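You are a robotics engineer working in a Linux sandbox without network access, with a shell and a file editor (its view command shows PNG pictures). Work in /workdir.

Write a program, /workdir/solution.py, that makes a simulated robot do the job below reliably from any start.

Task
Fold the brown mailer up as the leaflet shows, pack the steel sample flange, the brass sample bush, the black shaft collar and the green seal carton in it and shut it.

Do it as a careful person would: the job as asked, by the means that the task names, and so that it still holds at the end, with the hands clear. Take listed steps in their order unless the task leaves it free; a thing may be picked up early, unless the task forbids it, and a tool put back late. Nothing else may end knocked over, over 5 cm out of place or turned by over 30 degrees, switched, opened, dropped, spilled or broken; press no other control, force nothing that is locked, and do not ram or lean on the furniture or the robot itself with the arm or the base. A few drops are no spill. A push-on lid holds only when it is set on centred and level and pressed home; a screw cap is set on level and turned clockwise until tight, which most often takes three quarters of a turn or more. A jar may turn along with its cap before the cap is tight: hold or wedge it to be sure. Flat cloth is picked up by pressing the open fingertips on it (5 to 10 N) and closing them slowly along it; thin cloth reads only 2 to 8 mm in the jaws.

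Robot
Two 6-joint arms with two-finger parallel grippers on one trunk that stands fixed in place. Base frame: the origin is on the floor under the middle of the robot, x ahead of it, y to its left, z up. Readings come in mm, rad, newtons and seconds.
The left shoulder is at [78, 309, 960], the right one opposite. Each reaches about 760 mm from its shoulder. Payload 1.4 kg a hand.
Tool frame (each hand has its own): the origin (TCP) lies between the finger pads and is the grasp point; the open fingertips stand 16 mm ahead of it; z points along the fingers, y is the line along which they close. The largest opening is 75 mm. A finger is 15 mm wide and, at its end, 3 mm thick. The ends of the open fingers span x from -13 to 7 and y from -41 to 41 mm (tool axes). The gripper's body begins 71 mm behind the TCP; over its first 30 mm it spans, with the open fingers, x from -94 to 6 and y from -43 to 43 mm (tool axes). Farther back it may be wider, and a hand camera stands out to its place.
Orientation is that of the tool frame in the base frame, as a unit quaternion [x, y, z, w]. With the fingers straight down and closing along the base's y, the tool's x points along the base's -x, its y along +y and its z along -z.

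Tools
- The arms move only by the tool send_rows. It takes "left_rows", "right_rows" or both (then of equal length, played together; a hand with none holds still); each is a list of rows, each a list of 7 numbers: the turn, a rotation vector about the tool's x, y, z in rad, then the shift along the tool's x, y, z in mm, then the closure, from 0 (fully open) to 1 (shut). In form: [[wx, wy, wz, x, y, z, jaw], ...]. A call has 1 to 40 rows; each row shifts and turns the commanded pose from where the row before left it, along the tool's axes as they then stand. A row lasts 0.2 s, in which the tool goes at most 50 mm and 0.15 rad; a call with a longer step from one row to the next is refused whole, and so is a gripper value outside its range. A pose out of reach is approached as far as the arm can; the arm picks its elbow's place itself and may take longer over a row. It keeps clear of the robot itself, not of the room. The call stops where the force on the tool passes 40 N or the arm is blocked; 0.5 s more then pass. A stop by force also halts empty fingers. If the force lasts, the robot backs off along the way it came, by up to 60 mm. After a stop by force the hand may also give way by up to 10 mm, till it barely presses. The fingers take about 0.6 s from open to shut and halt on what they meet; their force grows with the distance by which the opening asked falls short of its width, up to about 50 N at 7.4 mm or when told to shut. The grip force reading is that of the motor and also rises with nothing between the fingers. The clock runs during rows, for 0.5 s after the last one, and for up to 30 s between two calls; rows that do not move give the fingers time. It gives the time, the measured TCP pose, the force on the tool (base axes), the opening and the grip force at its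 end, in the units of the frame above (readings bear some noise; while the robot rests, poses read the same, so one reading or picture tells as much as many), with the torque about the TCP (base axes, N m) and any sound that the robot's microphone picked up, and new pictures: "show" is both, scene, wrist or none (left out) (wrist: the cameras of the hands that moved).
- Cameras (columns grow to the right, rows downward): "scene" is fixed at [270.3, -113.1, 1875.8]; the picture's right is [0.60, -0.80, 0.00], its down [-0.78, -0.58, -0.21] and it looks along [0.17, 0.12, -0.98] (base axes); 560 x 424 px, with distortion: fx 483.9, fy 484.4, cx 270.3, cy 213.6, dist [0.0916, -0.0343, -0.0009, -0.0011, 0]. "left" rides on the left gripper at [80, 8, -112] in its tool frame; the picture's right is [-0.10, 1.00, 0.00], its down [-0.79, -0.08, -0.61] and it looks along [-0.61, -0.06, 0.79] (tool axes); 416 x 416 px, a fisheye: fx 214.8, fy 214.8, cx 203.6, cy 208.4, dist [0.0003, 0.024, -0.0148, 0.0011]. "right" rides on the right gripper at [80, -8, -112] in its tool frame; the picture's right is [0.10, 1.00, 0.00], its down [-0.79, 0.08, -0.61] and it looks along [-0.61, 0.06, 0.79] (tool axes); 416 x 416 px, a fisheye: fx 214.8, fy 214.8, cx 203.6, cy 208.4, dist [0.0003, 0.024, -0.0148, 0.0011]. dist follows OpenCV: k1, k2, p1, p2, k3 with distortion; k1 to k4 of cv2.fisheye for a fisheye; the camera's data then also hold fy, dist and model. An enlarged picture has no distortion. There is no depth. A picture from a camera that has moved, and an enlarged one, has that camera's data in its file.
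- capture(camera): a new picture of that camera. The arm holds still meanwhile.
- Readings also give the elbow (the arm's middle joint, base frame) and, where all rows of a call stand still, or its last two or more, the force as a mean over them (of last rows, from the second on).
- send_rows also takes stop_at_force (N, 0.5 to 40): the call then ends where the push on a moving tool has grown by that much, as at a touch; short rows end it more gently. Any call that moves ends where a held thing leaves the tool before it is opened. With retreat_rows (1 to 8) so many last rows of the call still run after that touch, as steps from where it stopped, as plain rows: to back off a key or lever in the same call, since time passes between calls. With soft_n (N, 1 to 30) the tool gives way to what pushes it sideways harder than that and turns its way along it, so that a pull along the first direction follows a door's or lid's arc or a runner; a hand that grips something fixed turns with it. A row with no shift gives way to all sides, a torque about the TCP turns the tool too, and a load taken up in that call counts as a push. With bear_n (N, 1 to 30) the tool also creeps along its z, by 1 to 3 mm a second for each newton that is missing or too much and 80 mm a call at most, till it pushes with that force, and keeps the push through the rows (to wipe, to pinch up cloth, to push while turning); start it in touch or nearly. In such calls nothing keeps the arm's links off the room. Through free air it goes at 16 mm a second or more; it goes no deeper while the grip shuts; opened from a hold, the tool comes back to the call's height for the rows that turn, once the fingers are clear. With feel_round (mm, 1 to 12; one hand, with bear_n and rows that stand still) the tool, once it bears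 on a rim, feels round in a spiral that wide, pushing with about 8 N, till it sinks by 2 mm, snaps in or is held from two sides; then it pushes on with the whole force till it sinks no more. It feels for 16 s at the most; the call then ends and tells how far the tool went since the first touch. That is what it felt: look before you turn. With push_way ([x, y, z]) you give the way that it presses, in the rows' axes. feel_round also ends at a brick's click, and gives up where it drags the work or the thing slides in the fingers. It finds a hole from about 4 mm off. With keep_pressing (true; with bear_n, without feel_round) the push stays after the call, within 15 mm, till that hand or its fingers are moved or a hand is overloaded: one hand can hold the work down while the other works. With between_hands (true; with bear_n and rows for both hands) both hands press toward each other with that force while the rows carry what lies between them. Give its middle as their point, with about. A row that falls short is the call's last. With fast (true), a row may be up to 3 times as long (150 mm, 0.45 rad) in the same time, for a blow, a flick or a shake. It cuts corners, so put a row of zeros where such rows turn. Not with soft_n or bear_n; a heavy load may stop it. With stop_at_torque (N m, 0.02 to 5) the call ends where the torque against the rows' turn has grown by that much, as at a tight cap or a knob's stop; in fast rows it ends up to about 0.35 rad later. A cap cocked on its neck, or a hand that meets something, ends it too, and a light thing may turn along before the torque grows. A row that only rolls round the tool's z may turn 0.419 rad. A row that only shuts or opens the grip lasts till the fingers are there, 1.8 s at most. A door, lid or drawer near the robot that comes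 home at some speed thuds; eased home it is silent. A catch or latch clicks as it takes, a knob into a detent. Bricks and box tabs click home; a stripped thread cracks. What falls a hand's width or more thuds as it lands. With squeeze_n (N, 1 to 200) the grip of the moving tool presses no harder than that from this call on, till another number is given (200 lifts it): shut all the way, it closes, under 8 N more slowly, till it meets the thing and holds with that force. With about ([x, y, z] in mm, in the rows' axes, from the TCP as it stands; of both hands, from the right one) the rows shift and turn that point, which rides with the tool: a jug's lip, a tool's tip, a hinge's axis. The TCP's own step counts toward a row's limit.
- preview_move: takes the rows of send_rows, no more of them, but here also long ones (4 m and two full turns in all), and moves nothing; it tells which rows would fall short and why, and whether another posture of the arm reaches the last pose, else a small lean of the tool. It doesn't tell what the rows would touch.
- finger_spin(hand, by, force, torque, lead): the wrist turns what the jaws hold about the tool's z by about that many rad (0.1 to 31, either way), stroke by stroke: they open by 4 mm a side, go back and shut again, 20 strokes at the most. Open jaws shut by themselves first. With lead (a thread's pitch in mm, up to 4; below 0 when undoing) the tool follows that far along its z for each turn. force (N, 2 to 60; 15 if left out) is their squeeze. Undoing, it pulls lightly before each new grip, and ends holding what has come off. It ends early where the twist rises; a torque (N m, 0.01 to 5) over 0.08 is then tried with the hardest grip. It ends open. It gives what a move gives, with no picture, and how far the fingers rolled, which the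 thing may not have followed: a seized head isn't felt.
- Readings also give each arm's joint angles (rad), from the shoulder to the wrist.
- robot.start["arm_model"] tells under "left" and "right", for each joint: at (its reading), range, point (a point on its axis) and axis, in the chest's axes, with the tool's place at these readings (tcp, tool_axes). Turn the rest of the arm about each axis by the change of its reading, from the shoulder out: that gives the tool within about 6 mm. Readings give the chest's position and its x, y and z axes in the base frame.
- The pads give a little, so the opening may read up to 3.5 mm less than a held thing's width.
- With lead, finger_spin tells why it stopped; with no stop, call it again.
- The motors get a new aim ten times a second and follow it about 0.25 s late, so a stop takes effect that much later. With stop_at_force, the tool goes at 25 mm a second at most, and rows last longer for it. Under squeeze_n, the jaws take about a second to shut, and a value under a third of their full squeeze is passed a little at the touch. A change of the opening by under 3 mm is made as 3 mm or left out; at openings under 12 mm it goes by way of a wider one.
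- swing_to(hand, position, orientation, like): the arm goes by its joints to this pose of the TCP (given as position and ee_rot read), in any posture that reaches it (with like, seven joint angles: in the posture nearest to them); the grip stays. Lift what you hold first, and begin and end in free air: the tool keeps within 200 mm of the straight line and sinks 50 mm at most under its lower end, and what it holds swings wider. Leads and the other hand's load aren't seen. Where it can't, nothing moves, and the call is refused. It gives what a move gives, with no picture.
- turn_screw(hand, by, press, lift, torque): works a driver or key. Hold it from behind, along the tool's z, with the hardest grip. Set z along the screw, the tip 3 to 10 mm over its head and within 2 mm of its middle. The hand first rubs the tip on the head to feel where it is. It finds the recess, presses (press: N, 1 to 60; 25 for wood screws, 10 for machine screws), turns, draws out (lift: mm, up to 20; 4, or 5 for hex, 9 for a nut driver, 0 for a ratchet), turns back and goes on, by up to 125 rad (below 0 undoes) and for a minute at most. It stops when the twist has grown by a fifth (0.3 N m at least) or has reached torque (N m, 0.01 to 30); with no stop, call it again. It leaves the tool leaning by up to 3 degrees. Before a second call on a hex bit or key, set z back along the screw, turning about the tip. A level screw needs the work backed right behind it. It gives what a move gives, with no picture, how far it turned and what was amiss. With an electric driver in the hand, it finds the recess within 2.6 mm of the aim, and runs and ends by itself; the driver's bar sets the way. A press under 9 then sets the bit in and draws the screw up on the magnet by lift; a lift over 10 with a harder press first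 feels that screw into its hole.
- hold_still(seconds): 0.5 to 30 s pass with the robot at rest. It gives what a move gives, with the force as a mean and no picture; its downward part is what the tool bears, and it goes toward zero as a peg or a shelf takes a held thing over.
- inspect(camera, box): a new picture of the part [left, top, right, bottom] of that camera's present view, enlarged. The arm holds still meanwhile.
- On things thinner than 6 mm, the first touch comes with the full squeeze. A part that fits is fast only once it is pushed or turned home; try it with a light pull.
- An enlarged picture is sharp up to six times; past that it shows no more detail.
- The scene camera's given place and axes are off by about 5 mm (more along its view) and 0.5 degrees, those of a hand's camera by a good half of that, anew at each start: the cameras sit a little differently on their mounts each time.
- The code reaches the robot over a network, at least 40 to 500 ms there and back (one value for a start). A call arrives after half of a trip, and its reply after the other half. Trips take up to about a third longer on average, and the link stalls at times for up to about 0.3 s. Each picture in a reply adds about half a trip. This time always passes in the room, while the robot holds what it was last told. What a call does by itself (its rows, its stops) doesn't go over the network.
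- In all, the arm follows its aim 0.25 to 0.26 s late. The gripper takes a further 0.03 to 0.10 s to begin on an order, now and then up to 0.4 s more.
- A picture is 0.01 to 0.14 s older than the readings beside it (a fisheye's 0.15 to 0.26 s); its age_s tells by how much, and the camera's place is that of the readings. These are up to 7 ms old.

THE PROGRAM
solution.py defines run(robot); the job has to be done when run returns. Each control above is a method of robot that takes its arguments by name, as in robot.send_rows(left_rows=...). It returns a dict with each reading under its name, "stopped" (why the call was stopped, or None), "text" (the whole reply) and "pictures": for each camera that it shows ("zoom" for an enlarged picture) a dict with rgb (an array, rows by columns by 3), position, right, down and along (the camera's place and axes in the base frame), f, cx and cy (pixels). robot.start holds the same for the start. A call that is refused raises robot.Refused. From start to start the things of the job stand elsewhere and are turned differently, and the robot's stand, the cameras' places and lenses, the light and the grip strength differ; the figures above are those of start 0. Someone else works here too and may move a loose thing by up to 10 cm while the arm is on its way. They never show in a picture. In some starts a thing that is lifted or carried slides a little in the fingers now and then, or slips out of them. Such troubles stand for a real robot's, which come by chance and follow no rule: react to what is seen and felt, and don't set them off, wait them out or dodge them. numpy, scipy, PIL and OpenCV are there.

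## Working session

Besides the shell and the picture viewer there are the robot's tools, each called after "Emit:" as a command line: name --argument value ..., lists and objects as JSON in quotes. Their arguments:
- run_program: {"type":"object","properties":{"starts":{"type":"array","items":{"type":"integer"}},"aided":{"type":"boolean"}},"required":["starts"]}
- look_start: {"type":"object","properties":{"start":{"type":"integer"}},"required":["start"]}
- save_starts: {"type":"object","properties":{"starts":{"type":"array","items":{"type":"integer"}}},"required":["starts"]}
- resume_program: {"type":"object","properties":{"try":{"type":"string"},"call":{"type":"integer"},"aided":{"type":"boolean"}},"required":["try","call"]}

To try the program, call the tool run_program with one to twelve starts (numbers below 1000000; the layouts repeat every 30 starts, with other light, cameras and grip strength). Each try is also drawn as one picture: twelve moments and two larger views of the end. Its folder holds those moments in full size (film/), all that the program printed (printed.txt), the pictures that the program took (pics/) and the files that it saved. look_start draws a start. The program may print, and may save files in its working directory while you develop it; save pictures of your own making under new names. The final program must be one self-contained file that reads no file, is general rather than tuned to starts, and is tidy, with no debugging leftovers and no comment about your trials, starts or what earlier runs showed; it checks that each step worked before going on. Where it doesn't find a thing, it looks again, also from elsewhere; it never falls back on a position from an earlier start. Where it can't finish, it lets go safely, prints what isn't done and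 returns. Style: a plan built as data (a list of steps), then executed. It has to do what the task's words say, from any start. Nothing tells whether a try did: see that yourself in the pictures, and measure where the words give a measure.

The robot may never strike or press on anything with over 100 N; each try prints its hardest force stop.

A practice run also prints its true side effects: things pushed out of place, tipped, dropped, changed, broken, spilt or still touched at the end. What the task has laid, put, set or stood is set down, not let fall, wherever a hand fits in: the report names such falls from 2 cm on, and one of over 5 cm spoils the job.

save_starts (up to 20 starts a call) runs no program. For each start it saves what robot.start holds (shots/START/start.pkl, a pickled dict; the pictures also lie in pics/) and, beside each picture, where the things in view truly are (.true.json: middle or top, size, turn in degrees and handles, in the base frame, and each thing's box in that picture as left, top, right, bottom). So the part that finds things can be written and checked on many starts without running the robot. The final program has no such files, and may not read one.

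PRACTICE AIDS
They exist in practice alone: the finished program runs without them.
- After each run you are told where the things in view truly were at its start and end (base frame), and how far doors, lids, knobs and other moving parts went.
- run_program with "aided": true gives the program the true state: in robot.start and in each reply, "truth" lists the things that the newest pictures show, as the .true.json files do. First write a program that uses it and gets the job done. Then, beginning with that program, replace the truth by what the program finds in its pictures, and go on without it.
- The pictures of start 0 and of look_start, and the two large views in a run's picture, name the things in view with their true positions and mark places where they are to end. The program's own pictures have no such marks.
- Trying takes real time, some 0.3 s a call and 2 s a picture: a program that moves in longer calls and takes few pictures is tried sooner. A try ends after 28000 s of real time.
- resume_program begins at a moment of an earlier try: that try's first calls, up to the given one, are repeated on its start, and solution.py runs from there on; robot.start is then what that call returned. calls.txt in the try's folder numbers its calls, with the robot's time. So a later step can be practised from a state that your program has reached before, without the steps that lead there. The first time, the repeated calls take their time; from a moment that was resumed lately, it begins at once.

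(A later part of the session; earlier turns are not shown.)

```bash
cd /workdir && cat src/f_pack.py src/g_shut.py
```

```text
# ---------------------------------------------------------------- the samples

# The hand that takes a sample, its place in the mailer, and the lean with which the hand fits between wall and lid.
Slot = namedtuple('Slot', 'side u v lean')
SLOTS = {FLANGE: Slot(-1, -38, -16, 25), BUSH: Slot(-1, -23, 30, 49), COLLAR: Slot(1, 28, 29, 49), CARTON: Slot(1, 22, -19, 23)}
PAD, ANY_LEAN, CARTON_WIDTH = vec(0, 0, 11), (10, 20, 30, 40, 47), 38
Grip = namedtuple('Grip', 'bearing lean width')


def leaning(bearing, lean):
    """Tool axes with the camera at that bearing, and the fingers leaning away from it."""
    return rot(Z, bearing) @ rot(Y, lean) @ axes(-Z, X)


def lookouts(s):
    return [aside(s)] + [Aim(vec(x, -s * y, TABLE + 235), WORLD.hand(lean, 0, 180), 75) for x, y, lean in (
        (480, 230, 40), (340, 300, 12), (470, 480, 35), (470, 90, 40))] + [view(s)]


def is_inside(job, name):
    """Whether a sample was last seen, or last held, within the walls of the folded mailer."""
    return job.locked and name in job.samples and (np.abs(job.box.local(job.samples[name].o)[:2]) < (85, 50)).all()


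def find_sample(job, name):
    """Looks for a sample from one place after another, and notes its neighbour too."""
    s = SLOTS[name].side
    for aim in lookouts(s):
        job.swing({s: aim})
        found = find_samples(job.hands.picture(s))
        job.samples.update({n: place for n, (place, _) in found.items() if SLOTS[n].side == s and n not in job.packed})
        if name in found:
            return
    if not is_inside(job, name):
        raise Trouble('the %s is not found' % name)


def room_round(job, name, q, width):
    """How far the open hand stays, in that posture, from the other samples, the mailer, the robot and the leaflet."""
    arm, half = job.arm[SLOTS[name].side], min(41, width / 2 + 17)
    hand = vec([(x, side * y, z) for side in (1, -1) for x, y, z in (
        (6, half, 16), (-6, half, 16), (-23, half + 3, -5), (8, half + 3, -10), (-42, 44, -26), (-92, 44, -50),
        (-92, 44, -95), (12, 44, -55), (92, 20, -100), (-44, 40, -190))])
    p, R, _ = arm.true(q)
    wrist = p + R @ (-44, 0, -166)
    motor = wrist + 120 * unit(arm.nominal(q)[2][4] + arm.flaws[6:9] - wrist)
    points = np.vstack([p + hand @ R.T, motor])
    gaps = [points[:, 0].min() - 195, max(620, p[0] + 45) - (points[:, 0] - .2 * (points[:, 2] - TABLE)).max()]
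    for other, place in job.samples.items():
        if other != name and other not in job.packed:
            u, v, z = place.local(points).T
            gaps.append(np.maximum(np.hypot(u, v) - SAMPLES[other].radius, z - 22).min())
    if job.folds.get('back', 0) > 45:
        gaps.append((np.abs(job.box.local(points)) - (135, 60, 215)).max(1).min())
    return min(gaps)


def choose_grip(job, name, to_pack):
    """The grip with which the hand best reaches a sample, or None. For packing it must also suit the sample's slot."""
    s, place, sample = SLOTS[name].side, job.samples[name], SAMPLES[name]
    arm, p, options = job.arm[s], place.point(0, 0, sample.grip_height), []
    for lean in [SLOTS[name].lean] if to_pack else ANY_LEAN:
        for turn in range(90, 450, 15 if name != CARTON else 180 if to_pack else 90):
            width = CARTON_WIDTH if name == CARTON and turn % 180 == 0 else sample.grip_width
            R, swing = leaning(place.yaw + turn, lean), s * wrap(place.yaw + turn - 180)
            if -85 < swing < 140:
                q, miss, tilt = map(vec, zip(*[arm.solve(p + Z * up, R, PAD) for up in (0, 80)]))
                slack, room = arm.slack(q), room_round(job, name, q[0], width)
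                if (miss + tilt).max() < 1 and slack > .14 and room > 0:
                    merit = min(room, 20) + 30 * min(slack, .4) - abs(swing - 15) / 20 - abs(lean - 25) / 10 + width / 2
                    options.append((merit, Grip(180 + s * swing, lean, width)))
    return max(options)[1] if options else None


def lower(job, s, p, above, short=8, **options):
    """Takes the pads down to p by way of p + above, making good the lag that is read on the way."""
    arm = job.arm[s]
    for stages, step in (([above], 15), ([Z * 7, Z * 0], 9)):
        lag = .8 * np.clip(arm.lag(), -8, 8)
        job.go({s: [Aim(p + lag + stage, at=PAD) for stage in stages]}, step, hold=1, **options)
    if arm.place()[2] > p[2] + short:
        job.go({s: Aim(p + above + Z * 55, at=PAD)}, **options)
        raise Trouble('something is under the hand')
    if arm.place()[2] > p[2] + 6:
        job.go({s: Aim(arm.place(), at=PAD)}, **options)


def is_held(job, name):
    """Whether a sample is in the fingers. One that has left them is taken to lie below the hand."""
    s = SLOTS[name].side
    held = abs(job.arm[s].opening + 1 - job.grip.width) < 5
    if job.holds[s] == name and not held:
        job.samples[name] = Frame(job.arm[s].place(PAD), 0)
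    job.holds[s] = name if held else None
    return held


def check_grip(job, name):
    if not is_held(job, name):
        raise Trouble('the %s is not in the fingers' % name)


def grasp(job, name, p):
    """Comes down on a sample and grips it. The flange is first centred, then gripped with the tips on its foot."""
    s, raised = SLOTS[name].side, 6 * (name == FLANGE)
    lower(job, s, p + Z * raised, Z * (26 - raised))
    if raised:
        job.go({s: Aim(opening=0, at=PAD)}, hold=4, squeeze_n=12)
        check_grip(job, name)
        job.go({s: Aim(opening=job.grip.width + 5, at=PAD)}, hold=2, squeeze_n=200)
        job.go({s: Aim(job.arm[s].aim.p - Z * (raised + 2), force=-Z * 3, at=PAD)}, 4, hold=1)
    job.go({s: Aim(opening=0, force=job.arm[s].aim.force, at=PAD)}, hold=6, squeeze_n=14 if name == CARTON else 30)
    check_grip(job, name)
    job.go({s: Aim(job.arm[s].aim.p + Z * 35, at=PAD)}, 15, carrying=True)


def pick(job, name, to_pack):
    """Takes a sample from the table, after a last look from just above it."""
    s, height = SLOTS[name].side, SAMPLES[name].grip_height
    for _ in range(4):
        grip, place = choose_grip(job, name, to_pack), job.samples[name]
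        if grip is None:
            raise Trouble('the %s cannot be reached' % name)
        job.swing({s: Aim(place.point(0, 0, height + 75), leaning(grip.bearing, grip.lean), min(75, grip.width + 26), at=PAD)})
        found = find_samples(job.hands.picture(s))
        if name not in found:
            find_sample(job, name)
            continue
        seen = job.samples[name] = found[name][0]
        turn = wrap(2 * (seen.yaw - place.yaw)) / 2 * (name == CARTON)
        if norm(seen.o - place.o) < 15 and abs(turn) < 12:
            job.go({s: Aim(seen.point(0, 0, 60), leaning(grip.bearing + turn, grip.lean), at=PAD)})
            job.grip = grip
            return grasp(job, name, seen.point(0, 0, height))
    raise Trouble('the %s does not keep its place' % name)


def set_down(job, name, p, above=Z * 26, short=12):
    """Stands the held sample there and opens just enough to leave it."""
    s = SLOTS[name].side
    check_grip(job, name)
    lower(job, s, p + Z * (SAMPLES[name].grip_height - 1.5), above, short, carrying=True)
    check_grip(job, name)
    job.go({s: Aim(opening=job.grip.width + 8, at=PAD)}, hold=2, squeeze_n=200)
    job.holds[s] = None


def put_aside(job, name):
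    """Puts the held sample where it is out of the way and easy to reach."""
    s = SLOTS[name].side
    aim, crosswise = job.arm[s].aim, name == CARTON and job.grip.width == CARTON_WIDTH
    R = leaning(180 + s * (50 if crosswise else 25), job.grip.lean)
    others = [place.o for other, place in job.samples.items() if other != name and other not in job.packed]
    spot = max((vec(x, -s * 460, TABLE) for x in (475, 388, 560)),
               key=lambda p: min([85] + [norm(p - o) for o in others]) - 9 * job.arm[s].solve(p + Z * 48, R, PAD)[2])
    job.go({s: Aim(vec(*spot[:2], max(aim.p[2], TABLE + 48)), R, at=PAD)}, 25, carrying=True)
    set_down(job, name, spot)
    job.go({s: Aim(job.arm[s].aim.p + Z * 70, at=PAD)})
    job.samples[name] = Frame(spot, s * 50 if crosswise else 90 + s * 25)


def set_aside(job, name):
    pick(job, name, False)
    put_aside(job, name)


def clear_side(job, s):
    """Moves this side's samples out of reach of the blank and of the hands that will fold it."""
    names = [name for name in SAMPLES if SLOTS[name].side == s]
    outline = job.box.point(np.vstack([edges[0] for edges in EDGES.values()]))
    clear = max(350, (-s * outline[:, 1]).max() + 15)
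    job.swing({-s: aside(-s)}, hold=0)
    for name in names:
        find_sample(job, name)
    for name in sorted(names, key=lambda n: choose_grip(job, n, False) is None):
        if -s * job.samples[name].o[1] < clear + SAMPLES[name].radius:
            set_aside(job, name)


def pack(job, name):
    """Takes a sample over the side wall and stands it in its place, coming from in front of the lid."""
    s, u, v, lean = SLOTS[name]
    job.free_hands()
    job.look({'lid': job.folds['lid']})
    job.swing({-s: view(-s, y=s * 90)}, hold=0)
    find_sample(job, name)
    if is_inside(job, name):
        return job.packed.add(name)
    if choose_grip(job, name, True) is None:
        set_aside(job, name)
    pick(job, name, True)
    job.go({s: Aim(job.box.point(s * 200, -10, 52), leaning(job.box.yaw - 90, lean), at=PAD)}, 25, hold=1, carrying=True)
    job.look({'lid': job.folds['lid']})
    check_grip(job, name)
    box, slant = job.box, job.box.way(0, -max(v, 0) / 3, 25)
    job.go({s: [Aim(box.point(s * 165, -10, 92), leaning(box.yaw - 90, lean), at=PAD),
                Aim(box.point(u, min(v, 10), 92), at=PAD)]}, 25, carrying=True)
    set_down(job, name, box.point(u, v, 3), slant, 24)
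    job.packed.add(name)
    p = job.arm[s].aim.p
    job.go({s: [Aim(p + slant, at=PAD), Aim(p + 2 * slant + Z * 40, at=PAD)]}, 15)
    job.go({s: Aim(box.point(s * 110, -20, 150), at=PAD)})
    job.stand_back(s)

# ---------------------------------------------------------------- wings, flap and lid

def crease_wing(job, s):
    """Takes a wing in the fingers and turns it about its crease."""
    name = SIDE[s] + ' wing'

    def grip(wing, lid, back=0., **aim):
        return astride(job.box, name, (s * 114, 166), {**job.folds, name: wing, 'lid': lid}, 50, back, **aim)
    wing, lid = job.folds.get(name, 0), job.folds['lid']
    job.swing({s: grip(wing, lid, 70, opening=45)})
    job.go({s: grip(wing, lid)}, 20)
    pinch(job, s, 'wing')
    job.go({s: [grip(a, -3) for a in np.linspace(wing + 10, 95, 8)]}, 10, hold=2)
    job.go({s: [grip(a, 0) for a in (75, 55)]}, 10)
    job.let_go(s)
    job.stand_back(s)
    job.look({name: 48, 'lid': 0})
    job.need(name, 30)


def fold_wing(job, s):
    """Pushes a wing round with one finger and pinches it to the lid, so that it springs back to square."""
    name = SIDE[s] + ' wing'
    hold_front(job, -s)
    if job.folds.get(name, 0) < 30:
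        crease_wing(job, s)
    box, begin = job.box, job.folds[name]
    R = box.hand(-s * 62, 0, 90 - s * 90)

    def spot(a, opening, off=0., push=0.):
        p, turned = on_panel(name, (s * 112, 146, -np.interp(a, (0, 90, 150), (4, 2, 0)) - off), {**job.folds, name: a})
        way = box.way(turned[:, 2])
        return Aim(box.point(p), R, opening, way * push, finger(R, -box.way(Y), opening)), way
    near = spot(begin, 60, 12)[0]
    job.swing({s: Aim(near.p + box.way(s * 65, 5, 35), R, 60, at=near.at)})
    job.go({s: near}, 20)
    job.sweep(s, [(*spot(a, 60), min(2.4 * (a - begin), crease_moment(90, a)) / 28)
                  for a in np.linspace(begin + 8, 135, 10)], 2, brace=.5)
    job.go({s: [spot(138, 32, push=4)[0], spot(152, 18, push=2)[0], spot(165, 8)[0]], -s: job.brace(-s, Z)}, 4, hold=5)
    job.go({s: [spot(150, 25)[0], spot(130, 45)[0], spot(110, 60)[0], spot(90, 60, 5)[0], spot(88, 60, 60)[0]]}, 12)
    job.stand_back(s)
    job.look({name: 90, 'lid': job.folds['lid']})
    job.need(name, 84)
    job.folds[name] = 94


def flap_grip(box, lid, flap, back=0., **aim):
    return astride(box, 'flap', (50, 239), {'back': 89, 'lid': lid, 'flap': flap}, 45, back, **aim)


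def fold_flap(job):
    """Takes the flap in the fingers and creases it, but no more than need be: its spring is to hold the lid shut."""
    job.free_hands()
    job.look({'lid': job.folds['lid']})
    box, lid, flap = job.box, job.folds['lid'], job.folds['flap']
    job.swing({1: flap_grip(box, lid, flap, 60, opening=45), -1: view(-1, y=60)})
    job.go({1: flap_grip(box, lid, flap)}, 15)
    pinch(job, 1, 'flap')
    job.go({1: [flap_grip(box, -a / 10, a, force=-Z * 4) for a in np.linspace(flap, 80, 7)[1:]]}, 8, hold=3)
    job.go({1: [flap_grip(box, -2, 60), flap_grip(box, 0, 40)]}, 8)
    job.let_go(1)
    job.stand_back(1)
    job.look({'flap': 38, 'lid': 0})
    job.need('flap', 26)


def lid_press(job, lid, push=0., off=0.):
    """The shut left hand on the lid, near its crease."""
    p, R = on_panel('lid', (-4, 150, -3 - off), {'back': 90, 'lid': lid})
    return Aim(job.box.point(p), job.box.hand(42, -20, 180), 0, job.box.way(R[:, 2]) * push)


def flap_push(job, lid, flap, press=None, off=0.):
    """The shut right hand bends the flap and steers the lid by it, while the left may press on the lid."""
    p, R = on_panel('flap', (0, 247, -2.5 - off), {'back': 90, 'lid': lid, 'flap': flap})
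    push = np.clip(4.3 * (flap - job.folds['flap']), 0, crease_moment(155, flap)) / 38
    spring = crease_moment(164, lid) * np.clip((lid - job.folds['lid']) / (13 + .7 * abs(job.folds['lid'])), 0, 1)
    drag = np.clip((spring - 40 * (press or 0) - push * (38 + 100 * cosd(flap))) / (100 * sind(flap)), -.7 * push, .7 * push)
    hand = job.box.hand(-28, np.interp(lid + flap, (60, 170), (10, 30)), 0)
    return Push(Aim(job.box.point(p), hand, 0, job.box.way(R[:, 1]) * drag), job.box.way(R[:, 2]), push,
                None if press is None else lid_press(job, lid, press))


def shut_lid(job):
    """The right hand steers the flap in behind the front wall; the left bears against it and presses the lid home."""
    job.free_hands()
    job.look({'lid': job.folds['lid'], 'flap': job.folds['flap']})
    box, lid, flap = job.box, job.folds['lid'], job.folds['flap']
    job.swing({1: flap_push(job, lid, flap, off=35).aim, -1: Aim(box.point(-150, 30, 150), box.hand(42, -10, 180), 0)})
    job.go({1: flap_push(job, lid, flap, off=8).aim}, 15)
    job.sweep(1, [flap_push(job, *angles) for angles in np.linspace((lid + 6, flap + 4), (36, 70), 6)], 3, 8, settle=0)
    job.go({-1: lid_press(job, 36, off=22)}, 20)
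    job.go({-1: lid_press(job, 36, off=2)}, 6)
    job.sweep(1, [flap_push(job, *stage) for stage in (
        (40, 81, 3), (44, 91, 6), (48, 100, 8), (50, 106, 9), (51, 110, 9), (52, 110, 9), (56, 110, 9), (60, 110, 9),
        (65, 108, 9))], 1, 4, settle=0)
    p = job.arm[1].place()
    job.go({-1: lid_press(job, 70, 9), 1: [Aim(p), Aim(p + box.way(0, -12, 6))]}, 6)
    job.go({1: Aim(p + box.way(90, -20, 70), box.hand(-30, 10, 0))}, 15)
    job.go({-1: [lid_press(job, a, n) for a, n in ((77, 11), (84, 13), (91, 16))]}, 4, hold=10)
    job.go({-1: [Aim(job.arm[-1].place(), force=-Z * 2), lid_press(job, 88, off=40)]}, 8)
    job.stand_back(1, -1)
    job.look({'lid': 88, 'flap': 90})
    job.need('lid', 80)
```

```bash
cd /workdir && cat src/a_geometry.py; sed -n 1,303p src/b_vision.py
```

```text
"""Folds the brown mailer as its leaflet shows, packs the four samples in it and shuts it.

Lengths are in mm, forces in N and angles in degrees, except for joint angles (rad).
The mailer's own axes are u (along its length), v (toward the lid) and z (up from the table).
"""
import re
from collections import namedtuple

import cv2
import numpy as np
from scipy.ndimage import map_coordinates
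from scipy.spatial.transform import Rotation

# ---------------------------------------------------------------- geometry

X, Y, Z = np.eye(3)
TABLE = 720.0


class Trouble(Exception):
    """A step did not work out."""


def vec(*v):
    return np.array(v[0] if len(v) == 1 else v, float)


def norm(v):
    return float(np.linalg.norm(v))


def unit(v):
    return vec(v) / norm(v)


def sind(a):
    return np.sin(np.radians(a))


def cosd(a):
    return np.cos(np.radians(a))


def wrap(a):
    return (a + 180) % 360 - 180


def turn_by(w):
    """The matrix of a rotation vector (rad)."""
    x, y, z = w
    a = (x * x + y * y + z * z) ** .5 + 1e-12
    k = np.array([[0, -z, y], [z, 0, -x], [-y, x, 0]]) / a
    return np.eye(3) + np.sin(a) * k + (1 - np.cos(a)) * k @ k


def turn_of(R):
    """The rotation vector (rad) of a matrix."""
    return Rotation.from_matrix(R).as_rotvec()


def rot(axis, degrees):
    return turn_by(unit(axis) * np.radians(degrees))


def axes(z, x):
    """Axes with the given z, and x as near to the given one as can be."""
    z = unit(z)
    x = unit(vec(x) - z * (vec(x) @ z))
    return np.column_stack([x, np.cross(z, x), z])


class Frame:
    """A place on the table, and a turn about the vertical."""

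    def __init__(self, centre, yaw, z=TABLE):
        self.o, self.yaw, self.R = vec(centre[0], centre[1], z), yaw, rot(Z, yaw)

    def point(self, *p):
        return self.o + vec(*p) @ self.R.T

    def way(self, *v):
        return vec(*v) @ self.R.T

    def local(self, p):
        return (vec(p) - self.o) @ self.R

    def hand(self, to_u, to_v, camera):
        """Tool axes: fingers down, but pointing so many degrees to +u and +v; the camera at that bearing."""
        z = unit((np.tan(np.radians(to_u)), np.tan(np.radians(to_v)), -1))
        lean = turn_by(np.cross(-Z, z) * np.arccos(-z[2]) / (np.hypot(*z[:2]) + 1e-12))
        return self.R @ lean @ axes(-Z, (cosd(camera), sind(camera), 0))


WORLD = Frame((0, 0), 0, 0)

# ---------------------------------------------------------------- the mailer

Panel = namedtuple('Panel', 'parent crease axis outline')


def side_panels(s, side):
    def mirrored(*points):
        return vec([(s * u, v) for u, v in points])
    ear = mirrored((90, 54.7), (133, 54.7), (137, 58.5), (137, 91.3), (112.5, 105.5), (90, 106.8))
    axis = (0, -s, 0)
    return {
        side + ' front ear': Panel('front', (s * 90, 0), axis, ear * (1, -1)),
        side + ' back ear': Panel('back', (s * 90, 0), axis, ear),
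        side + ' outer': Panel('base', (s * 93.2, 0), axis,
                               mirrored((93.2, -52.7), (151.2, -52.7), (151.2, 52.7), (93.2, 52.7))),
        side + ' top': Panel(side + ' outer', (s * 151.2, 0), axis,
                             mirrored((151.2, -48.5), (158.1, -48.5), (158.1, 48.5), (151.2, 48.5))),
        side + ' inner': Panel(side + ' top', (s * 158.1, 0), axis,
                               mirrored((158.1, -48.5), (213, -45.6), (213, 45.6), (158.1, 48.5))),
        side + ' wing': Panel('lid', (s * 82.2, 0), axis,
                              mirrored((82.2, 111.5), (98, 114.5), (112, 123), (123, 136), (130.5, 153),
                                       (130.5, 184.5), (82.2, 201.5)))}


SIDE = {1: 'right', -1: 'left'}
PANELS = {
    'base': Panel(None, None, None, vec((-93.2, -51.5), (93.2, -51.5), (93.2, 51.5), (-93.2, 51.5))),
    'front': Panel('base', (0, -51.5), (-1, 0, 0), vec((-90, -51.5), (-90, -109), (90, -109), (90, -51.5))),
    'back': Panel('base', (0, 51.5), (1, 0, 0), vec((-90, 51.5), (90, 51.5), (90, 109.5), (-90, 109.5))),
    'lid': Panel('back', (0, 109.5), (1, 0, 0), vec((-82.2, 109.5), (82.2, 109.5), (82.2, 209), (-82.2, 209))),
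    'flap': Panel('lid', (0, 209), (1, 0, 0), vec((-77.3, 209), (77.3, 209), (77.3, 243), (72, 255), (60, 260.5),
                                                  (-60, 260.5), (-72, 255), (-77.3, 243))),
    **side_panels(1, 'right'), **side_panels(-1, 'left')}


def folded(folds):
    """Each panel's turn and shift from the flat blank, with the creases at these angles."""
    placed = {'base': (np.eye(3), np.zeros(3))}
    for name, panel in PANELS.items():
        if panel.parent:
            R, t = placed[panel.parent]
            r, c = rot(panel.axis, folds.get(name, 0)), vec(*panel.crease, 1.5)
            placed[name] = R @ r, t + R @ (c - r @ c)
    return placed


def on_panel(name, point, folds):
    """Where a point of the flat blank gets to, and the panel's axes there."""
    R, t = folded(folds)[name]
    return R @ vec(point) + t, R


def crease_moment(length, angle):
    """N mm that it takes to bend a crease of that length so far."""
    return length * np.clip(angle / 13, 0, 1) * (1.1 + .003 * angle)


# ---------------------------------------------------------------- seeing

def project(cam, points):
    d = vec(points) - cam['position']
    x, y, z = d @ cam['right'], d @ cam['down'], d @ cam['along']
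    if cam.get('model') == 'fisheye':
        r = np.hypot(x, y) + 1e-9
        t = np.minimum(np.arctan2(r, z), 1.6)
        gain = t * np.polyval([*cam['dist'][::-1], 1], t * t) / r
        x, y = x * gain, y * gain
    else:
        x, y = x / np.maximum(z, 1), y / np.maximum(z, 1)
        if cam.get('model') == 'radial':
            k1, k2, p1, p2, _ = cam['dist']
            r2 = np.minimum(x * x + y * y, 2)
            gain = 1 + k1 * r2 + k2 * r2 * r2
            x, y = x * gain + 2 * p1 * x * y + p2 * (r2 + 2 * x * x), y * gain + p1 * (r2 + 2 * y * y) + 2 * p2 * x * y
    return np.stack([x * cam['f'] + cam['cx'], y * cam.get('fy', cam['f']) + cam['cy']], -1)


def moved_camera(cam, shift, R):
    turned = {k: R @ cam[k] for k in ('right', 'down', 'along', 'axes') if k in cam}
    return {**cam, **turned, 'position': cam['position'] + shift}


def with_colours(picture):
    """The picture, rid of its colour cast, with maps of what is card (+1) and what is table (-1)."""
    rgb = cv2.GaussianBlur(picture['rgb'].astype(np.float32), (0, 0), .7) + 6
    warmth = np.log(rgb[..., 0] / rgb[..., 2])
    brown = (warmth > .15) & (warmth < .8) & (rgb[..., 0] > 110)
    if brown.sum() > 1500:
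        rgb[..., 2] *= np.exp(np.clip(np.median(warmth[brown]) - .42, -.25, .25))
        warmth = np.log(rgb[..., 0] / rgb[..., 2])
    card = (warmth > .2) & (rgb[..., 0] > 45)
    table = (warmth < -.3) & (rgb[..., 2] > 60) | (warmth < .02) & (rgb[..., 2] > 115)
    cam = {k: vec(v) if k in ('position', 'right', 'down', 'along') else v for k, v in picture.items()}
    return {**cam, 'smooth': rgb, 'warmth': warmth, 'red less blue': rgb[..., 0] - rgb[..., 2],
            'sign': card.astype(np.float32) - table}


def edge_samples(outline):
    """A ring of points round a panel, and points with tangents along its plain edges."""
    ring, points, tangents = [], [], []
    for a, b in zip(outline, np.roll(outline, -1, 0)):
        n = max(1, int(norm(b - a) / 5))
        ring += [a + (b - a) * t for t in np.arange(5) / 5]
        points += [a + (b - a) * (i + .5) / n for i in range(n)]
        tangents += [unit(b - a)] * n
    ring, points, tangents = [np.c_[x, np.zeros(len(x))] for x in (ring, points, tangents)]
    u, v = np.abs(points[:, 0]), points[:, 1]
    notch, tab = (u < 14) & (v < -108), (u > 212) & (np.abs(v) < 13)
    return ring, points[~notch & ~tab], tangents[~notch & ~tab]


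EDGES = {name: edge_samples(panel.outline) for name, panel in PANELS.items()}


def card_mask(cam, box, folds, scale=1):
    """The pixels that the mailer covers."""
    mask = np.zeros(np.multiply(cam['rgb'].shape[:2], scale), np.uint8)
    for name, (R, t) in folded(folds).items():
        faces = [project(cam, box.point((EDGES[name][0] + z * Z) @ R.T + t)) for z in (0, 3)]
        a, b = [np.round(((np.clip(f, -3000, 3000) + .5) * scale - .5) * 8).astype(np.int32) for f in faces]
        for polygon in (a, b, *np.stack([a, np.roll(a, 1, 0), np.roll(b, 1, 0), b], 1)):
            cv2.fillPoly(mask, [polygon], 1, shift=3)
    return mask


def agreement(cam, box, folds):
    """Brown less blue pixels under the mailer: greatest where the model is right."""
    return float(cam['sign'][card_mask(cam, box, folds) > 0].sum())


def silhouette(cam, box, folds):
    """Panel, point of the blank, pixel and outward normal along the mailer's outline in the picture."""
    mask, rows = card_mask(cam, box, folds, 3), []
    for name, (R, t) in folded(folds).items():
        for z in (0, 3):
            points = EDGES[name][1] + z * Z
            pixel = project(cam, box.point(points @ R.T + t))
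            along = project(cam, box.point((points + EDGES[name][2]) @ R.T + t)) - pixel
            normal = along[:, ::-1] * (1, -1) / (np.linalg.norm(along, axis=1, keepdims=True) + 1e-9)
            rows += [(np.full(len(points), name, 'U16'), points, pixel, s * normal) for s in (1, -1)]
    names, points, pixel, normal = [np.concatenate(x) for x in zip(*rows)]

    def covered(d):
        return map_coordinates(mask, ((pixel + normal * d + .5) * 3 - .5).T[::-1], order=0, cval=2)
    keep = (covered(.7) == 0) & (covered(3) == 0) & (covered(-.7) == 1)
    return names[keep], points[keep], pixel[keep], normal[keep]


def find_edges(cam, pixel, normal, reach):
    """How far along each normal the nearest step from card to table lies; infinite where there is none."""
    t = np.arange(-reach - 3, reach + 3.1, .5)
    where = (pixel[:, None] + normal[:, None] * t[:, None]).transpose(2, 0, 1)[::-1]
    sign, level = [map_coordinates(cam[k], where, order=1) for k in ('sign', 'red less blue')]
    middle = (level[:, :-11] + level[:, 11:]) / 2
    a, b = level[:, 5:-6] - middle, level[:, 6:-5] - middle
    step = (sign[:, :-11] > .5) & (sign[:, 11:] < -.5) & (a > 0) & (b <= 0)
    s = np.where(step, t[5:-6] + .5 * a / np.maximum(a - b, 1e-6), np.inf)
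    return s[np.arange(len(s)), np.abs(s).argmin(1)]


Fit = namedtuple('Fit', 'cams box folds change cover edges')


def fit_outline(cams, box, folds, box_spread, fold_spread, cam_spread, reaches):
    """Adjusts the mailer's place, its creases and the cameras, each within its spread, to the outline seen."""
    names = list(fold_spread)
    first = 3 + len(names)
    loads = [1 + cam.get('load', 0) / 8 for cam in cams]
    spread = np.r_[box_spread[0], box_spread, list(fold_spread.values()), np.outer(loads, np.repeat(cam_spread, 3)).ravel()]
    x = np.zeros(len(spread))

    def model(x):
        views = [moved_camera(c, e[:3], turn_by(np.radians(e[3:]))) for c, e in zip(cams, x[first:].reshape(-1, 6))]
        bent = {n: folds.get(n, 0) + d for n, d in zip(names, x[3:])}
        return views, Frame(box.o[:2] + x[:2], box.yaw + x[2]), {**folds, **bent}

    def misses(x):
        views, place, bent = model(x)
        placed, out = folded(bent), []
        for cam, (groups, points, goal, normal) in zip(views, seen):
            where = np.zeros_like(points)
            for name, group in groups.items():
                where[group] = points[group] @ placed[name][0].T + placed[name][1]
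            out.append(((project(cam, place.point(where)) - goal) * normal).sum(1))
        return np.concatenate(out)

    for reach in reaches:
        views, place, bent = model(x)
        seen = []
        for cam in views:
            panel, points, pixel, normal = silhouette(cam, place, bent)
            s = find_edges(cam, pixel, normal, reach)
            ok = np.isfinite(s)
            seen.append(({n: panel[ok] == n for n in set(panel[ok])}, points[ok],
                         pixel[ok] + normal[ok] * s[ok, None], normal[ok]))
        miss = misses(x)
        slope = np.stack([(misses(x + .05 * e) - miss) / .05 for e in np.eye(len(x))], 1)
        d = np.zeros(len(x))
        for _ in range(6):
            weight = .25 / ((reach / 5) ** 2 + (miss + slope @ d) ** 2)
            info = slope.T @ (slope * weight[:, None]) + np.diag(spread ** -2.)
            d = -np.linalg.solve(info, slope.T @ (weight * miss) + x / spread ** 2)
        x += d
    return Fit(*model(x), x, np.linalg.inv(info), int((np.abs(misses(x)) < 1).sum()))


def fit_mailer(cams, box, folds, doubtful, slip):
    """Fits the mailer's place and creases, first searching widely for the angles of the doubtful ones."""
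    spread = {name: 12 if name in doubtful else 4 for name in folds}
    fit = fit_outline(cams, box, folds, (slip, slip / 3), spread, (1, .2), (slip + 6, slip, 5))
    box, folds = fit.box, fit.folds
    for name in doubtful:
        angles = folds[name] + np.arange(-100, 61, 10)
        folds[name] = max(angles[angles > -15], key=lambda a: sum(
            agreement(cam, box, {**folds, name: a}) for cam in fit.cams) - 2 * abs(a - folds[name]))
    return fit_outline(cams, box, folds, (5, 2), spread, (1, .2), (9, 5, 3, 3))


def aimed_at_blank(cam, box):
    """The camera turned so that the flat blank falls roughly where the picture has it."""
    mask = card_mask(cam, box, {}).astype(np.float32)
    pattern = 2 * mask - cv2.dilate(mask, np.ones((15, 15)))
    score = cv2.matchTemplate(np.pad(cam['sign'], 45), pattern, cv2.TM_CCORR)
    dx, dy = np.subtract(cv2.minMaxLoc(score)[3], 45) / cam['f']
    return moved_camera(cam, 0, turn_by(cam['right'] * dy - cam['down'] * dx))


def find_blank(cams):
    """Searches the whole table for the flat blank."""
    cell = 4
    xs, ys = np.meshgrid(np.arange(-40, 920, cell), np.arange(-560, 560, cell))
    ground = np.stack([xs, ys, np.full(xs.shape, TABLE + 3)], -1)
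    plan = sum(cv2.remap(c['sign'], project(c, ground).astype(np.float32), None, cv2.INTER_LINEAR) for c in cams)
    best = (-np.inf,)
    for yaw in range(-180, 180, 4):
        mask = np.zeros((141, 141), np.float32)
        for panel in PANELS.values():
            cv2.fillPoly(mask, [np.round(panel.outline @ rot(Z, yaw)[:2, :2].T / cell + 70).astype(np.int32)], 1)
        score = cv2.matchTemplate(plan, 2 * mask - cv2.dilate(mask, np.ones((11, 11))), cv2.TM_CCORR)
        _, top, _, (i, j) = cv2.minMaxLoc(score)
        best = max(best, (top, xs[j + 70, i + 70], ys[j + 70, i + 70], yaw))
    return Frame(best[1:3], best[3])


def better_place(cams, box, folds):
    """A place within 14 cm where the mailer, so folded, would cover clearly more brown and less blue; or None."""
    points = np.vstack([(.85 * EDGES[name][0][::2] + .15 * EDGES[name][0].mean(0)) @ R.T + t
                        for name, (R, t) in folded(folds).items()])
    shifts = vec([(x, y, 0) for x in range(-140, 141, 10) for y in range(-140, 141, 10)])
    options = []
    for turn in range(-32, 33, 8):
        where = Frame(box.o, box.yaw + turn).point(points) + shifts[:, None]
        score = np.mean([cv2.remap(c['sign'], project(c, where).astype(np.float32), None, cv2.INTER_NEAREST)
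                         for c in cams], (0, 2))
        options += [Frame(box.o + shifts[i], box.yaw + turn) for i in score.argsort()[-4:]]
    covered = [sum(agreement(cam, place, folds) for cam in cams) for place in options + [box]]
    return options[int(np.argmax(covered[:-1]))] if max(covered) > 1.1 * covered[-1] + 100 else None


def ring(radius, z):
    return [(radius * cosd(a), radius * sind(a), z) for a in range(0, 360, 15)]


FLANGE, BUSH, COLLAR, CARTON = 'steel sample flange', 'brass sample bush', 'black shaft collar', 'green seal carton'
Sample = namedtuple('Sample', 'radius grip_width grip_height shape')
SAMPLES = {FLANGE: Sample(24, 30, 13, vec(ring(24, 5) + ring(14, 19))),
           BUSH: Sample(17, 34, 13.5, vec(ring(17, 0) + ring(17, 20))),
           COLLAR: Sample(20, 40, 12.5, vec(ring(20, 0) + ring(20, 18))),
           CARTON: Sample(32, 56, 13, vec([(u, v, z) for u in (-28, 28) for v in (-19, 19) for z in (0, 19)]))}


def ground_point(cam, pixel, z):
    """The point at height z that a pixel shows."""
    p = vec(*cam['position'][:2], z) + cam['along'] * (1, 1, 0) * 100
    for _ in range(12):
        here = project(cam, p)
        step = np.linalg.lstsq((project(cam, p + np.eye(3)[:2]) - here).T, pixel - here, rcond=None)[0]
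        p[:2] += step * min(1, 150 / (norm(step) + 1e-9))
    return p


def name_by_colour(colours, table):
    hue = np.log(colours[:, [0, 2]] / colours[:, [1]])
    if np.mean((hue[:, 0] < -.25) & (hue[:, 1] < -.18)) > .1:
        return CARTON
    if np.mean((hue[:, 0] > -.05) & (hue[:, 1] < -.55)) > .25:
        return BUSH
    return COLLAR if np.percentile(colours[:, 1], 75) < .7 * table[1] else FLANGE


def rim_of(points):
    """Evenly spread points round the convex hull of some pixels, with their outward normals."""
    hull = cv2.convexHull(points.astype(np.float32))[:, 0]
    side = np.roll(hull, -1, 0) - hull
    length = np.linalg.norm(side, axis=1) + 1e-9
    along = (np.arange(48) + .5) / 48 * length.sum()
    i = np.searchsorted(np.cumsum(length), along)
    way = side[i] / length[i, None]
    return hull[i] + way * (along - np.cumsum(length)[i] + length[i])[:, None], way[:, ::-1] * (1, -1)


def fit_sample(cam, name, place, blob):
    """Slides a sample's shape onto a blob, then onto the edges. Gives its place and the share of its rim that fits."""
    x = vec(*place.o[:2], place.yaw)

    def pixels(x):
        return project(cam, Frame(x[:2], x[2]).point(SAMPLES[name].shape))
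    for reach in (24, 15, 9, 6, 3, 2, 2):
        rim, normal = rim_of(pixels(x))
        extent = (pixels(x) @ normal.T).max(0)
        miss, seen = extent - (blob @ normal.T).max(0), True
        if reach < 6:
            t = np.arange(-reach - 1, reach + 1.1, .25)
            where = (rim[:, None] + normal[:, None] * t[:, None]).transpose(2, 0, 1)[::-1]
            colour = np.stack([map_coordinates(cam['smooth'][..., k], where, order=1) for k in range(3)], -1)
            odd = np.minimum(np.linalg.norm(colour - colour[:, -1:], axis=2), 110)
            step = odd[:, :-8] - odd[:, 8:]
            miss, seen = -t[4:-4][step.argmax(1)], step.max(1) > 14
        slope = np.stack([((pixels(x + .3 * e) @ normal.T).max(0) - extent) / .3 for e in np.eye(3)], 1)
        slope = np.c_[slope, np.ones(len(slope))]
        d = np.zeros(4)
        for _ in range(5):
            weight = seen / (1 + ((miss + slope @ d) / (reach / 3)) ** 2)
            d = -np.linalg.solve(slope.T @ (slope * weight[:, None]) + np.diag([.02, .02, .002, 5]), slope.T @ (weight * miss))
        x += np.clip(d[:3], -25, 25) * (1, 1, name == CARTON)
    return Frame(x[:2], wrap(2 * x[2]) / 2), float(np.mean(seen & (np.abs(miss + slope @ d) < 1.2)))


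def find_samples(cam):
    """The samples that a hand's picture shows, by name: place, and share of the rim that fits."""
    rgb, card, found = cam['smooth'], cam['sign'] > 0, {}
    ahead = rgb[:190][cam['sign'][:190] < 0]
    if len(ahead) < 500:
        return found
    table = np.median(ahead, 0)
    blue = (np.ptp(np.log(rgb / table), axis=2) < .2) & (rgb[..., 2] > .5 * table[2])
    weight = cv2.blur(blue.astype(np.float32), (61, 61))[..., None] + 1e-3
    shade = np.log(rgb * weight / (cv2.blur(rgb * blue[..., None], (61, 61)) + 1e-3 * table))
    other = (np.ptp(shade, axis=2) > .22) | (shade[..., 2] < -.6) | (shade[..., 0] > .3)
    if card.sum() > 5000:
        hue = np.log(rgb[..., [0, 2]] / rgb[..., [1]])
        other &= np.linalg.norm(hue - np.median(hue[card], 0), axis=2) > .17
    disc = cv2.getStructuringElement(cv2.MORPH_ELLIPSE, (5, 5))
    solid = cv2.morphologyEx(other.astype(np.uint8), cv2.MORPH_OPEN, disc)
    for contour in cv2.findContours(solid, cv2.RETR_LIST, cv2.CHAIN_APPROX_NONE)[0]:
        if not 40 < -cv2.contourArea(contour, True) < 9000:
            continue
        inside = cv2.fillConvexPoly(np.zeros_like(solid), cv2.convexHull(contour), 1)
        around = cv2.dilate(inside, np.ones((9, 9))) > cv2.dilate(inside, np.ones((3, 3)))
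        centre = ground_point(cam, (contour[:, 0].min(0) + contour[:, 0].max(0)) / 2, TABLE + 10)
        in_range = 240 < centre[0] < 850 and abs(centre[1]) < 620 and norm(centre - cam['position']) < 480
        if not in_range or np.mean((~other | card)[around]) < .6:
            continue
        name = name_by_colour(rgb[inside > 0], table)
        for yaw in range(0, 180, 45) if name == CARTON else (0,):
            place, fits = fit_sample(cam, name, Frame(centre, yaw), contour[:, 0])
            if fits > found.get(name, (None, .66))[1]:
                found[name] = place, fits
    return found
```

```bash
cd /workdir && cat dev/hooks.py 2>/dev/null | head -150; ls dev; cat dev/u1.py dev/u2.py dev/mk.sh dev/log.sh; cat /tmp/w1.py
```

```text
# ---- dev hooks
import pickle,glob,time as _time,traceback
np.set_printoptions(precision=1,suppress=True,linewidth=200)
DRY=globals().get('DRY',False)
def say(*a): print(*a) if DRY else print(*a,file=open('log.txt','a'))
def n3(v): return ','.join('%.0f'%x for x in v)
AB={'front':'fw','back':'bw','lid':'lid','flap':'fl'};TN={'front wall':'front','back wall':'back','lid':'lid','tuck flap':'flap'}
for _s in('left','right'):
    for _k,_v,_a in(('front ear','front ear','fe'),('back ear','back ear','be'),('outer wall','outer','o'),('wall top','top','t'),('inner wall','inner','i'),('lid wing','wing','w')): TN[_s+' '+_k]=_s+' '+_v;AB[_s+' '+_v]=_s[0]+_a
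class D: job=None;ang={};shown={};box=None;t=0;calls=0;things={};states={};looks=[];step=0;W0=None
def note_truth(r):
    D.t=r.get('time',D.t)
    for x in r.get('truth') or []:
        if 'now' in x: D.ang[TN[x['name'][13:]]]=x['now']
        elif x['name']=='brown mailer': D.box=(*x['centre'][:2],x['yaw'],x['tilt'])
        elif x['name'] in SAMPLES: D.things[x['name']]=x
def changes():
    o=''
    for k,v in D.ang.items():
        if abs(v-D.shown.get(k,0))>=2.5: o+=' %s=%.0f'%(AB[k],v);D.shown[k]=v
    if D.box and norm(vec(D.box)-D.shown.get('box',0))>=2: o+=' @'+n3(D.box);D.shown['box']=vec(D.box)
    for k,x in D.things.items():
        c=vec(x['centre']);b=D.box and Frame(D.box[:2],D.box[2]).local(c)
        if k in D.job.packed and norm(c-D.shown.get(k,c))<40: D.shown[k]=c;continue
        if norm(c-D.shown.get(k,c))>=1.5: o+=' [%s %s%s]'%(k.split()[-1],'in '+n3(b) if D.box and abs(b[0])<110 and abs(b[1])<70 else n3(c-Z*TABLE),' tilt %d'%x['tilt'] if x.get('tilt') else '')
        if k not in D.shown or norm(c-D.shown[k])>=1.5: D.shown[k]=c
    return o
class Spy:
    def __init__(s,robot): s.r=robot;s.start=robot.start;s.Refused=robot.Refused
    def __getattr__(s,k):
        def f(**kw):
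            r=getattr(s.r,k)(**kw);D.calls+=1;note_truth(r)
            ex=[l for l in r.get('text','').split('\n') if not l.startswith(('time','left','right','chest','stops so far','picture','scene')) and l]
            if ex and k!='capture' and k!='inspect': say('   !!',' / '.join(ex)[:110])
            return r
        return f
_send=Hands.send
def send(self,poses,hold,**kw):
    try: _send(self,poses,hold,**kw)
    finally:
        if not DRY:
            B=D.job.box or WORLD;o='c%d'%D.calls
            for s in poses:
                a=self.arm[s];p=a.place();e=p-a.aim.p
                if p[2]<TABLE+150 or norm(e)>5: o+=' %s %s e%s F%s%s'%(a.name[0].upper(),n3(B.local(p)),n3(e@B.R),n3(a.force@B.R),' op%.0f'%a.opening if 1<a.opening<74 else '')
            c=changes()
            if c or ' ' in o: say(o+c)
Hands.send=send
_look=Job.look
def look(self,doubtful={},*a,**k):
    before=(self.box.o,self.box.yaw,dict(self.folds))
    cams=_look(self,doubtful,*a,**k)
    D.looks.append((D.calls,[{k:v for k,v in c.items() if k not in('smooth','warmth','red less blue','sign')} for c in cams],before,doubtful,dict(D.ang),D.box,(self.box.o,self.box.yaw,dict(self.folds))));pickle.dump(D.looks,open('looks.pkl','wb'))
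    o='   look c%d'%D.calls
    if D.box and D.W0:
        T=Frame(D.W0.point(D.box[0],D.box[1],0),D.box[2]+D.W0.yaw);o+=' err %s,%.1f'%(n3(T.local(self.box.o)[:2]),wrap(self.box.yaw-T.yaw))
    say(o,*['%s %.0f(%s)'%(AB[k],v,'%.0f'%D.ang[k] if k in D.ang else '?') for k,v in self.folds.items() if k in doubtful or abs(v-D.ang.get(k,v))>7])
    return cams
if not DRY: Job.look=look
_learn=Arm.learn
def learn(self,s): m=_learn(self,s);say('   learn',self.flaws,m);return m
Arm.learn=learn
def freeze(job):
    arms={s:{k:(v.__dict__ if k=='aim' else v) for k,v in a.__dict__.items()} for s,a in job.arm.items()};fr=lambda f:f and (f.o,f.yaw)
    rest={k:v for k,v in job.__dict__.items() if k not in('robot','hands','arm','go','swing','box','samples')}
    rest['grip']=rest.get('grip') and tuple(rest['grip'])
    return pickle.dumps((arms,fr(job.box),{k:fr(v) for k,v in job.samples.items()},rest,D.ang,D.calls,D.step,fr(D.W0),D.things,D.box))
def thaw(robot,prev):
    def dist(S):
        k=min(S,key=lambda k:abs(k-robot.start['time']));A=pickle.loads(S[k])[0]
        return abs(k-robot.start['time'])+sum(norm(A[s]['reading'][0]-robot.start[n+'_position'])+norm(A[s]['q']-vec(robot.start[n+'_joint angles'])[A[s]['joints']])*100 for s,n in SIDE.items())
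    S=min((pickle.load(open(f,'rb')) for p in prev.split() for f in glob.glob('/workdir/runs/%s*/states.pkl'%p)),key=dist);t=min(S,key=lambda k:abs(k-robot.start['time']));D.states={k:v for k,v in S.items() if k<=t}
    arms,box,samples,rest,D.ang,D.calls,D.step,W0,D.things,D.box=pickle.loads(S[t]);fr=lambda f:f and Frame(f[0],f[1],f[0][2]);D.W0=fr(W0)
    job=Job.__new__(Job);job.robot=robot;h=job.hands=Hands.__new__(Hands);h.robot=robot;h.heard='';h.arm={}
    for s,d in arms.items():
        a=h.arm[s]=Arm.__new__(Arm);a.steady=np.zeros(3);a.__dict__.update(d);a.aim=Aim();a.aim.__dict__.update(d['aim'])
    job.arm,job.go,job.swing=h.arm,h.go,h.swing;job.box=fr(box);job.packed=set();job.locked=set();job.samples={k:fr(v) for k,v in samples.items()};job.__dict__.update(rest);job.grip=rest.get('grip') and Grip(*rest['grip'])
    say('resumed at',t,robot.start['time'],'step',D.step);return job
def mark(job,what=''):
    try: D.states[D.t]=freeze(job)
    except Exception as e: say('freeze failed',repr(e))
    if not DRY: pickle.dump(D.states,open('states.pkl','wb'))
    say('== c%d t%.0f %s'%(D.calls,D.t,what))
def begin(robot,prev=None):
    robot=Spy(robot);note_truth(robot.start);D.job=thaw(robot,prev) if prev else Job(robot);return D.job
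_attempt=attempt
def attempt(job,what,do,*details):
    names=[s.what for s in PLAN]
    if what in names:
        D.step=names.index(what)
        if D.step>=D.last: mark(job,'%d stop'%D.step);raise Enough()
    mark(job,'%d %s'%(D.step,what))
    def logged(job,*a):
        try: do(job,*a)
        except Exception as e: say('TROUBLE',repr(e)[:200]);D.troubles+=(1 if D.step>4 and not 15<=D.step<=18 else .3);raise
    ok=_attempt(job,what,logged,*details)
    if D.troubles>D.most: mark(job,'enough');raise Enough()
    if what==names[0] and D.box: R=rot(Z,job.box.yaw-D.box[2]);D.W0=Frame(job.box.o-R@vec(*D.box[:2],0),job.box.yaw-D.box[2],0)
    return ok
class Enough(Exception): pass
def steps(job,last=99,most=5):
    D.last,D.most,D.troubles=last,most,0
    try: carry_out(job,D.step);mark(job,'end')
    except Enough: pass
def zoom(job,half=150,at=(0,0,50)):
    cam=with_colours(job.robot.start['pictures']['scene']) if 'scene' in job.robot.start.get('pictures',{}) else None
    if cam is None:
        if not hasattr(D,'scene'): D.scene=with_colours(job.robot.capture(camera='scene')['pictures']['scene'])
        cam=D.scene
    c=project(cam,job.box.point(*at));h=half*.45;job.robot.inspect(camera='scene',box=[int(c[0]-h),int(c[1]-h),int(c[0]+h),int(c[1]+h)])
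def film(job,*cams,**kw):
    inner=Hands.send
    def send(self,*a,**k):
        inner(self,*a,**k)
        if DRY: return
        for c in cams: zoom(job,**kw) if c=='zoom' else job.robot.capture(camera=c)
    Hands.send=send
    return lambda:setattr(Hands,'send',inner)
bot.py
box.py
dry.py
dry2.py
dryall.sh
ed.py
fing.py
fit.py
gaps.py
geo.py
guard.py
hooks.py
lib.py
log.sh
lp.py
mk.sh
ops.py
ops2.py
p1.py
packmap.py
packopt.py
parts.py
reach.py
rect.py
see.py
sheet.py
stiff.py
t1.py
t10.py
t11.py
t12.py
t13.py
t14.py
t15.py
t16.py
t17.py
t18.py
t19.py
t2.py
t20.py
t21.py
t22.py
t23.py
t24.py
t25.py
t3.py
t4.py
t5.py
t6.py
t7.py
t8.py
t9.py
top.py
ts.py
u1.py
u2.py
u3.py
v.py
def run(robot):
    steps(begin(robot),most=1.95)
def run(robot):
    steps(begin(robot,'057'),most=1)
#!/bin/sh
cd /workdir; if [ $# -gt 0 ]; then cat src/*.py dev/hooks.py $@ > solution.py; else cat src/*.py > solution.py; fi
#!/bin/sh
d=$(ls -dt /workdir/runs/*${1}* | head -1); echo $d; cat $d/log.txt | tail -n ${2:-200}
exec(open('/workdir/dev/gaps.py').read())
def load(run,step,last=True):
    S=pickle.load(open('/workdir/runs/%s/states.pkl'%run,'rb'));L=[pickle.loads(v) for k,v in sorted(S.items())];L=[x for x in L if x[6]==step];return L[-1 if last else 0]
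def arms_of(st):
    out={}
    for s,d in st[0].items():
        a=Arm.__new__(Arm);a.__dict__.update(d);a.aim=Aim();a.aim.__dict__.update(d['aim']);out[s]=a
    return out
if 'W1' not in globals():
  for run in ('060_start18','059_start18','060_start11','060_start24','060_start1','060_start2','060_start3','060_start6'):
    st=load(run,13,False);A=arms_of(st);box=Frame(st[1][0],st[1][1]);f=st[3]['folds'];a=A[-1]
    for off in (70,0):
        aim=wing_grip(box,-1,f['back'],f['lid'],off);q,e,l=a.solve(aim.p,aim.R,aim.at)
        print(run,off,box.o[:2],'bw %.0f'%f['back'],'q',q.round(2).tolist(),'miss %.1f %.1f'%(e,l),'slack %.2f'%a.slack(q),a.flaws[3:6])
  print(a.range.round(2).tolist())
```

```bash
cd /workdir && grep -n "==\|TROUBLE" runs/060_start3/log.txt | tail -40; sed -n '/pack the steel/,$p' runs/060_start3/log.txt | head -60; ls runs/060_start3/pics | tail -60 | tr '\n' ' '
```

```text
1:== c0 t0 0 find the mailer
3:== c3 t4 1 calibrate the right hand
13:== c24 t51 2 calibrate the left hand
22:== c42 t94 3 clear the right of the table
38:TROUBLE Trouble('the green seal carton does not keep its place')
39:== c75 t158 3 stand clear
40:== c77 t164 3 clear the right of the table
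52:== c94 t198 4 clear the left of the table
64:== c115 t231 5 bring the blank to the work place
78:== c141 t284 6 fold the front wall up
97:== c160 t323 7 fold the back wall up
120:== c186 t390 8 turn the mailer
127:== c195 t415 9 fold the right ears in
146:== c218 t465 10 fold the left ears in
173:== c251 t530 11 raise the left side
185:== c265 t557 12 raise the right side
206:== c289 t598 13 roll and lock the right side
238:== c326 t657 14 roll and lock the left side
261:== c349 t697 15 pack the steel sample flange
270:TROUBLE Trouble('the steel sample flange does not keep its place')
271:== c376 t740 15 stand clear
272:== c378 t746 15 pack the steel sample flange
279:TROUBLE Trouble('the steel sample flange does not keep its place')
280:== c401 t778 15 stand clear
281:== c403 t783 15 pack the steel sample flange
287:TROUBLE Trouble('the steel sample flange does not keep its place')
288:== c426 t815 15 stand clear
289:== c428 t821 15 pack the steel sample flange
295:TROUBLE Trouble('the steel sample flange does not keep its place')
296:== c451 t854 15 stand clear
297:== c453 t860 end
== c349 t697 15 pack the steel sample flange
c350 L -92,-14,5 e-2,-1,-1 F1,1,2 op30
c351 L -90,-46,84 e0,1,2 F0,1,-1 op30
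c352 L -91,-48,132 e-0,-0,2 F-1,0,-2 op30
   look c355 err 0,0,0.1 lid 4(-2)
c359 L -423,77,87 e0,0,-1 F2,-4,-0 op56
c363 L -422,78,88 e1,1,0 F2,-1,0 op56
c369 L -425,82,89 e-2,5,1 F0,-1,-0 op56
c373 L -422,78,86 e1,2,-2 F1,-2,0 op56
TROUBLE Trouble('the steel sample flange does not keep its place')
== c376 t740 15 stand clear
== c378 t746 15 pack the steel sample flange
c380 R 108,-23,182 e-2,5,2 F0,0,1
   look c382 err 1,-0,0.2 lid 3(-2)
c386 L -422,77,88 e1,-1,0 F2,-4,1 op56
c390 L -425,81,89 e-1,2,1 F2,-3,-1 op56
c394 L -424,79,88 e-0,1,0 F-0,-2,0 op56
c398 L -422,76,88 e1,-1,-0 F0,-2,0 op56
TROUBLE Trouble('the steel sample flange does not keep its place')
== c401 t778 15 stand clear
== c403 t783 15 pack the steel sample flange
   look c407 err 1,-0,0.0 lid 4(-2)
c411 L -425,78,89 e-1,3,1 F1,-1,1 op56
c415 L -426,79,89 e-2,0,1 F2,-3,0 op56
c419 L -424,77,88 e0,0,-0 F1,-1,-0 op56
c423 L -423,77,87 e1,-0,-1 F2,-2,-0 op56
TROUBLE Trouble('the steel sample flange does not keep its place')
== c426 t815 15 stand clear
== c428 t821 15 pack the steel sample flange
   look c432 err 1,0,0.1 lid 4(-2)
c436 L -425,78,87 e-1,0,-1 F1,-1,-0 op56
c440 L -425,79,89 e-2,2,1 F1,-2,-0 op56
c444 L -425,79,90 e-1,3,2 F1,-2,-1 op56
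c448 L -422,75,86 e1,-1,-2 F1,-2,1 op56
TROUBLE Trouble('the steel sample flange does not keep its place')
== c451 t854 15 stand clear
== c453 t860 end
433_left.json 433_left.png 436_left.json 436_left.png 438_left.json 438_left.png 440_left.json 440_left.png 442_left.json 442_left.png 444_left.json 444_left.png 446_left.json 446_left.png 448_left.json 448_left.png 453_right.json 453_right.png 454_left.json 454_left.png 457_left.json 457_left.png 459_left.json 459_left.png 461_left.json 461_left.png 464_left.json 464_left.png 466_left.json 466_left.png 468_left.json 468_left.png 470_left.json 470_left.png 472_left.json 472_left.png 474_left.json 474_left.png 479_right.json 479_right.png 480_left.json 480_left.png 483_left.json 483_left.png 485_left.json 485_left.png 487_left.json 487_left.png 489_left.json 489_left.png 491_left.json 491_left.png 494_left.json 494_left.png 496_left.json 496_left.png 498_left.json 498_left.png 500_left.json 500_left.png 
```

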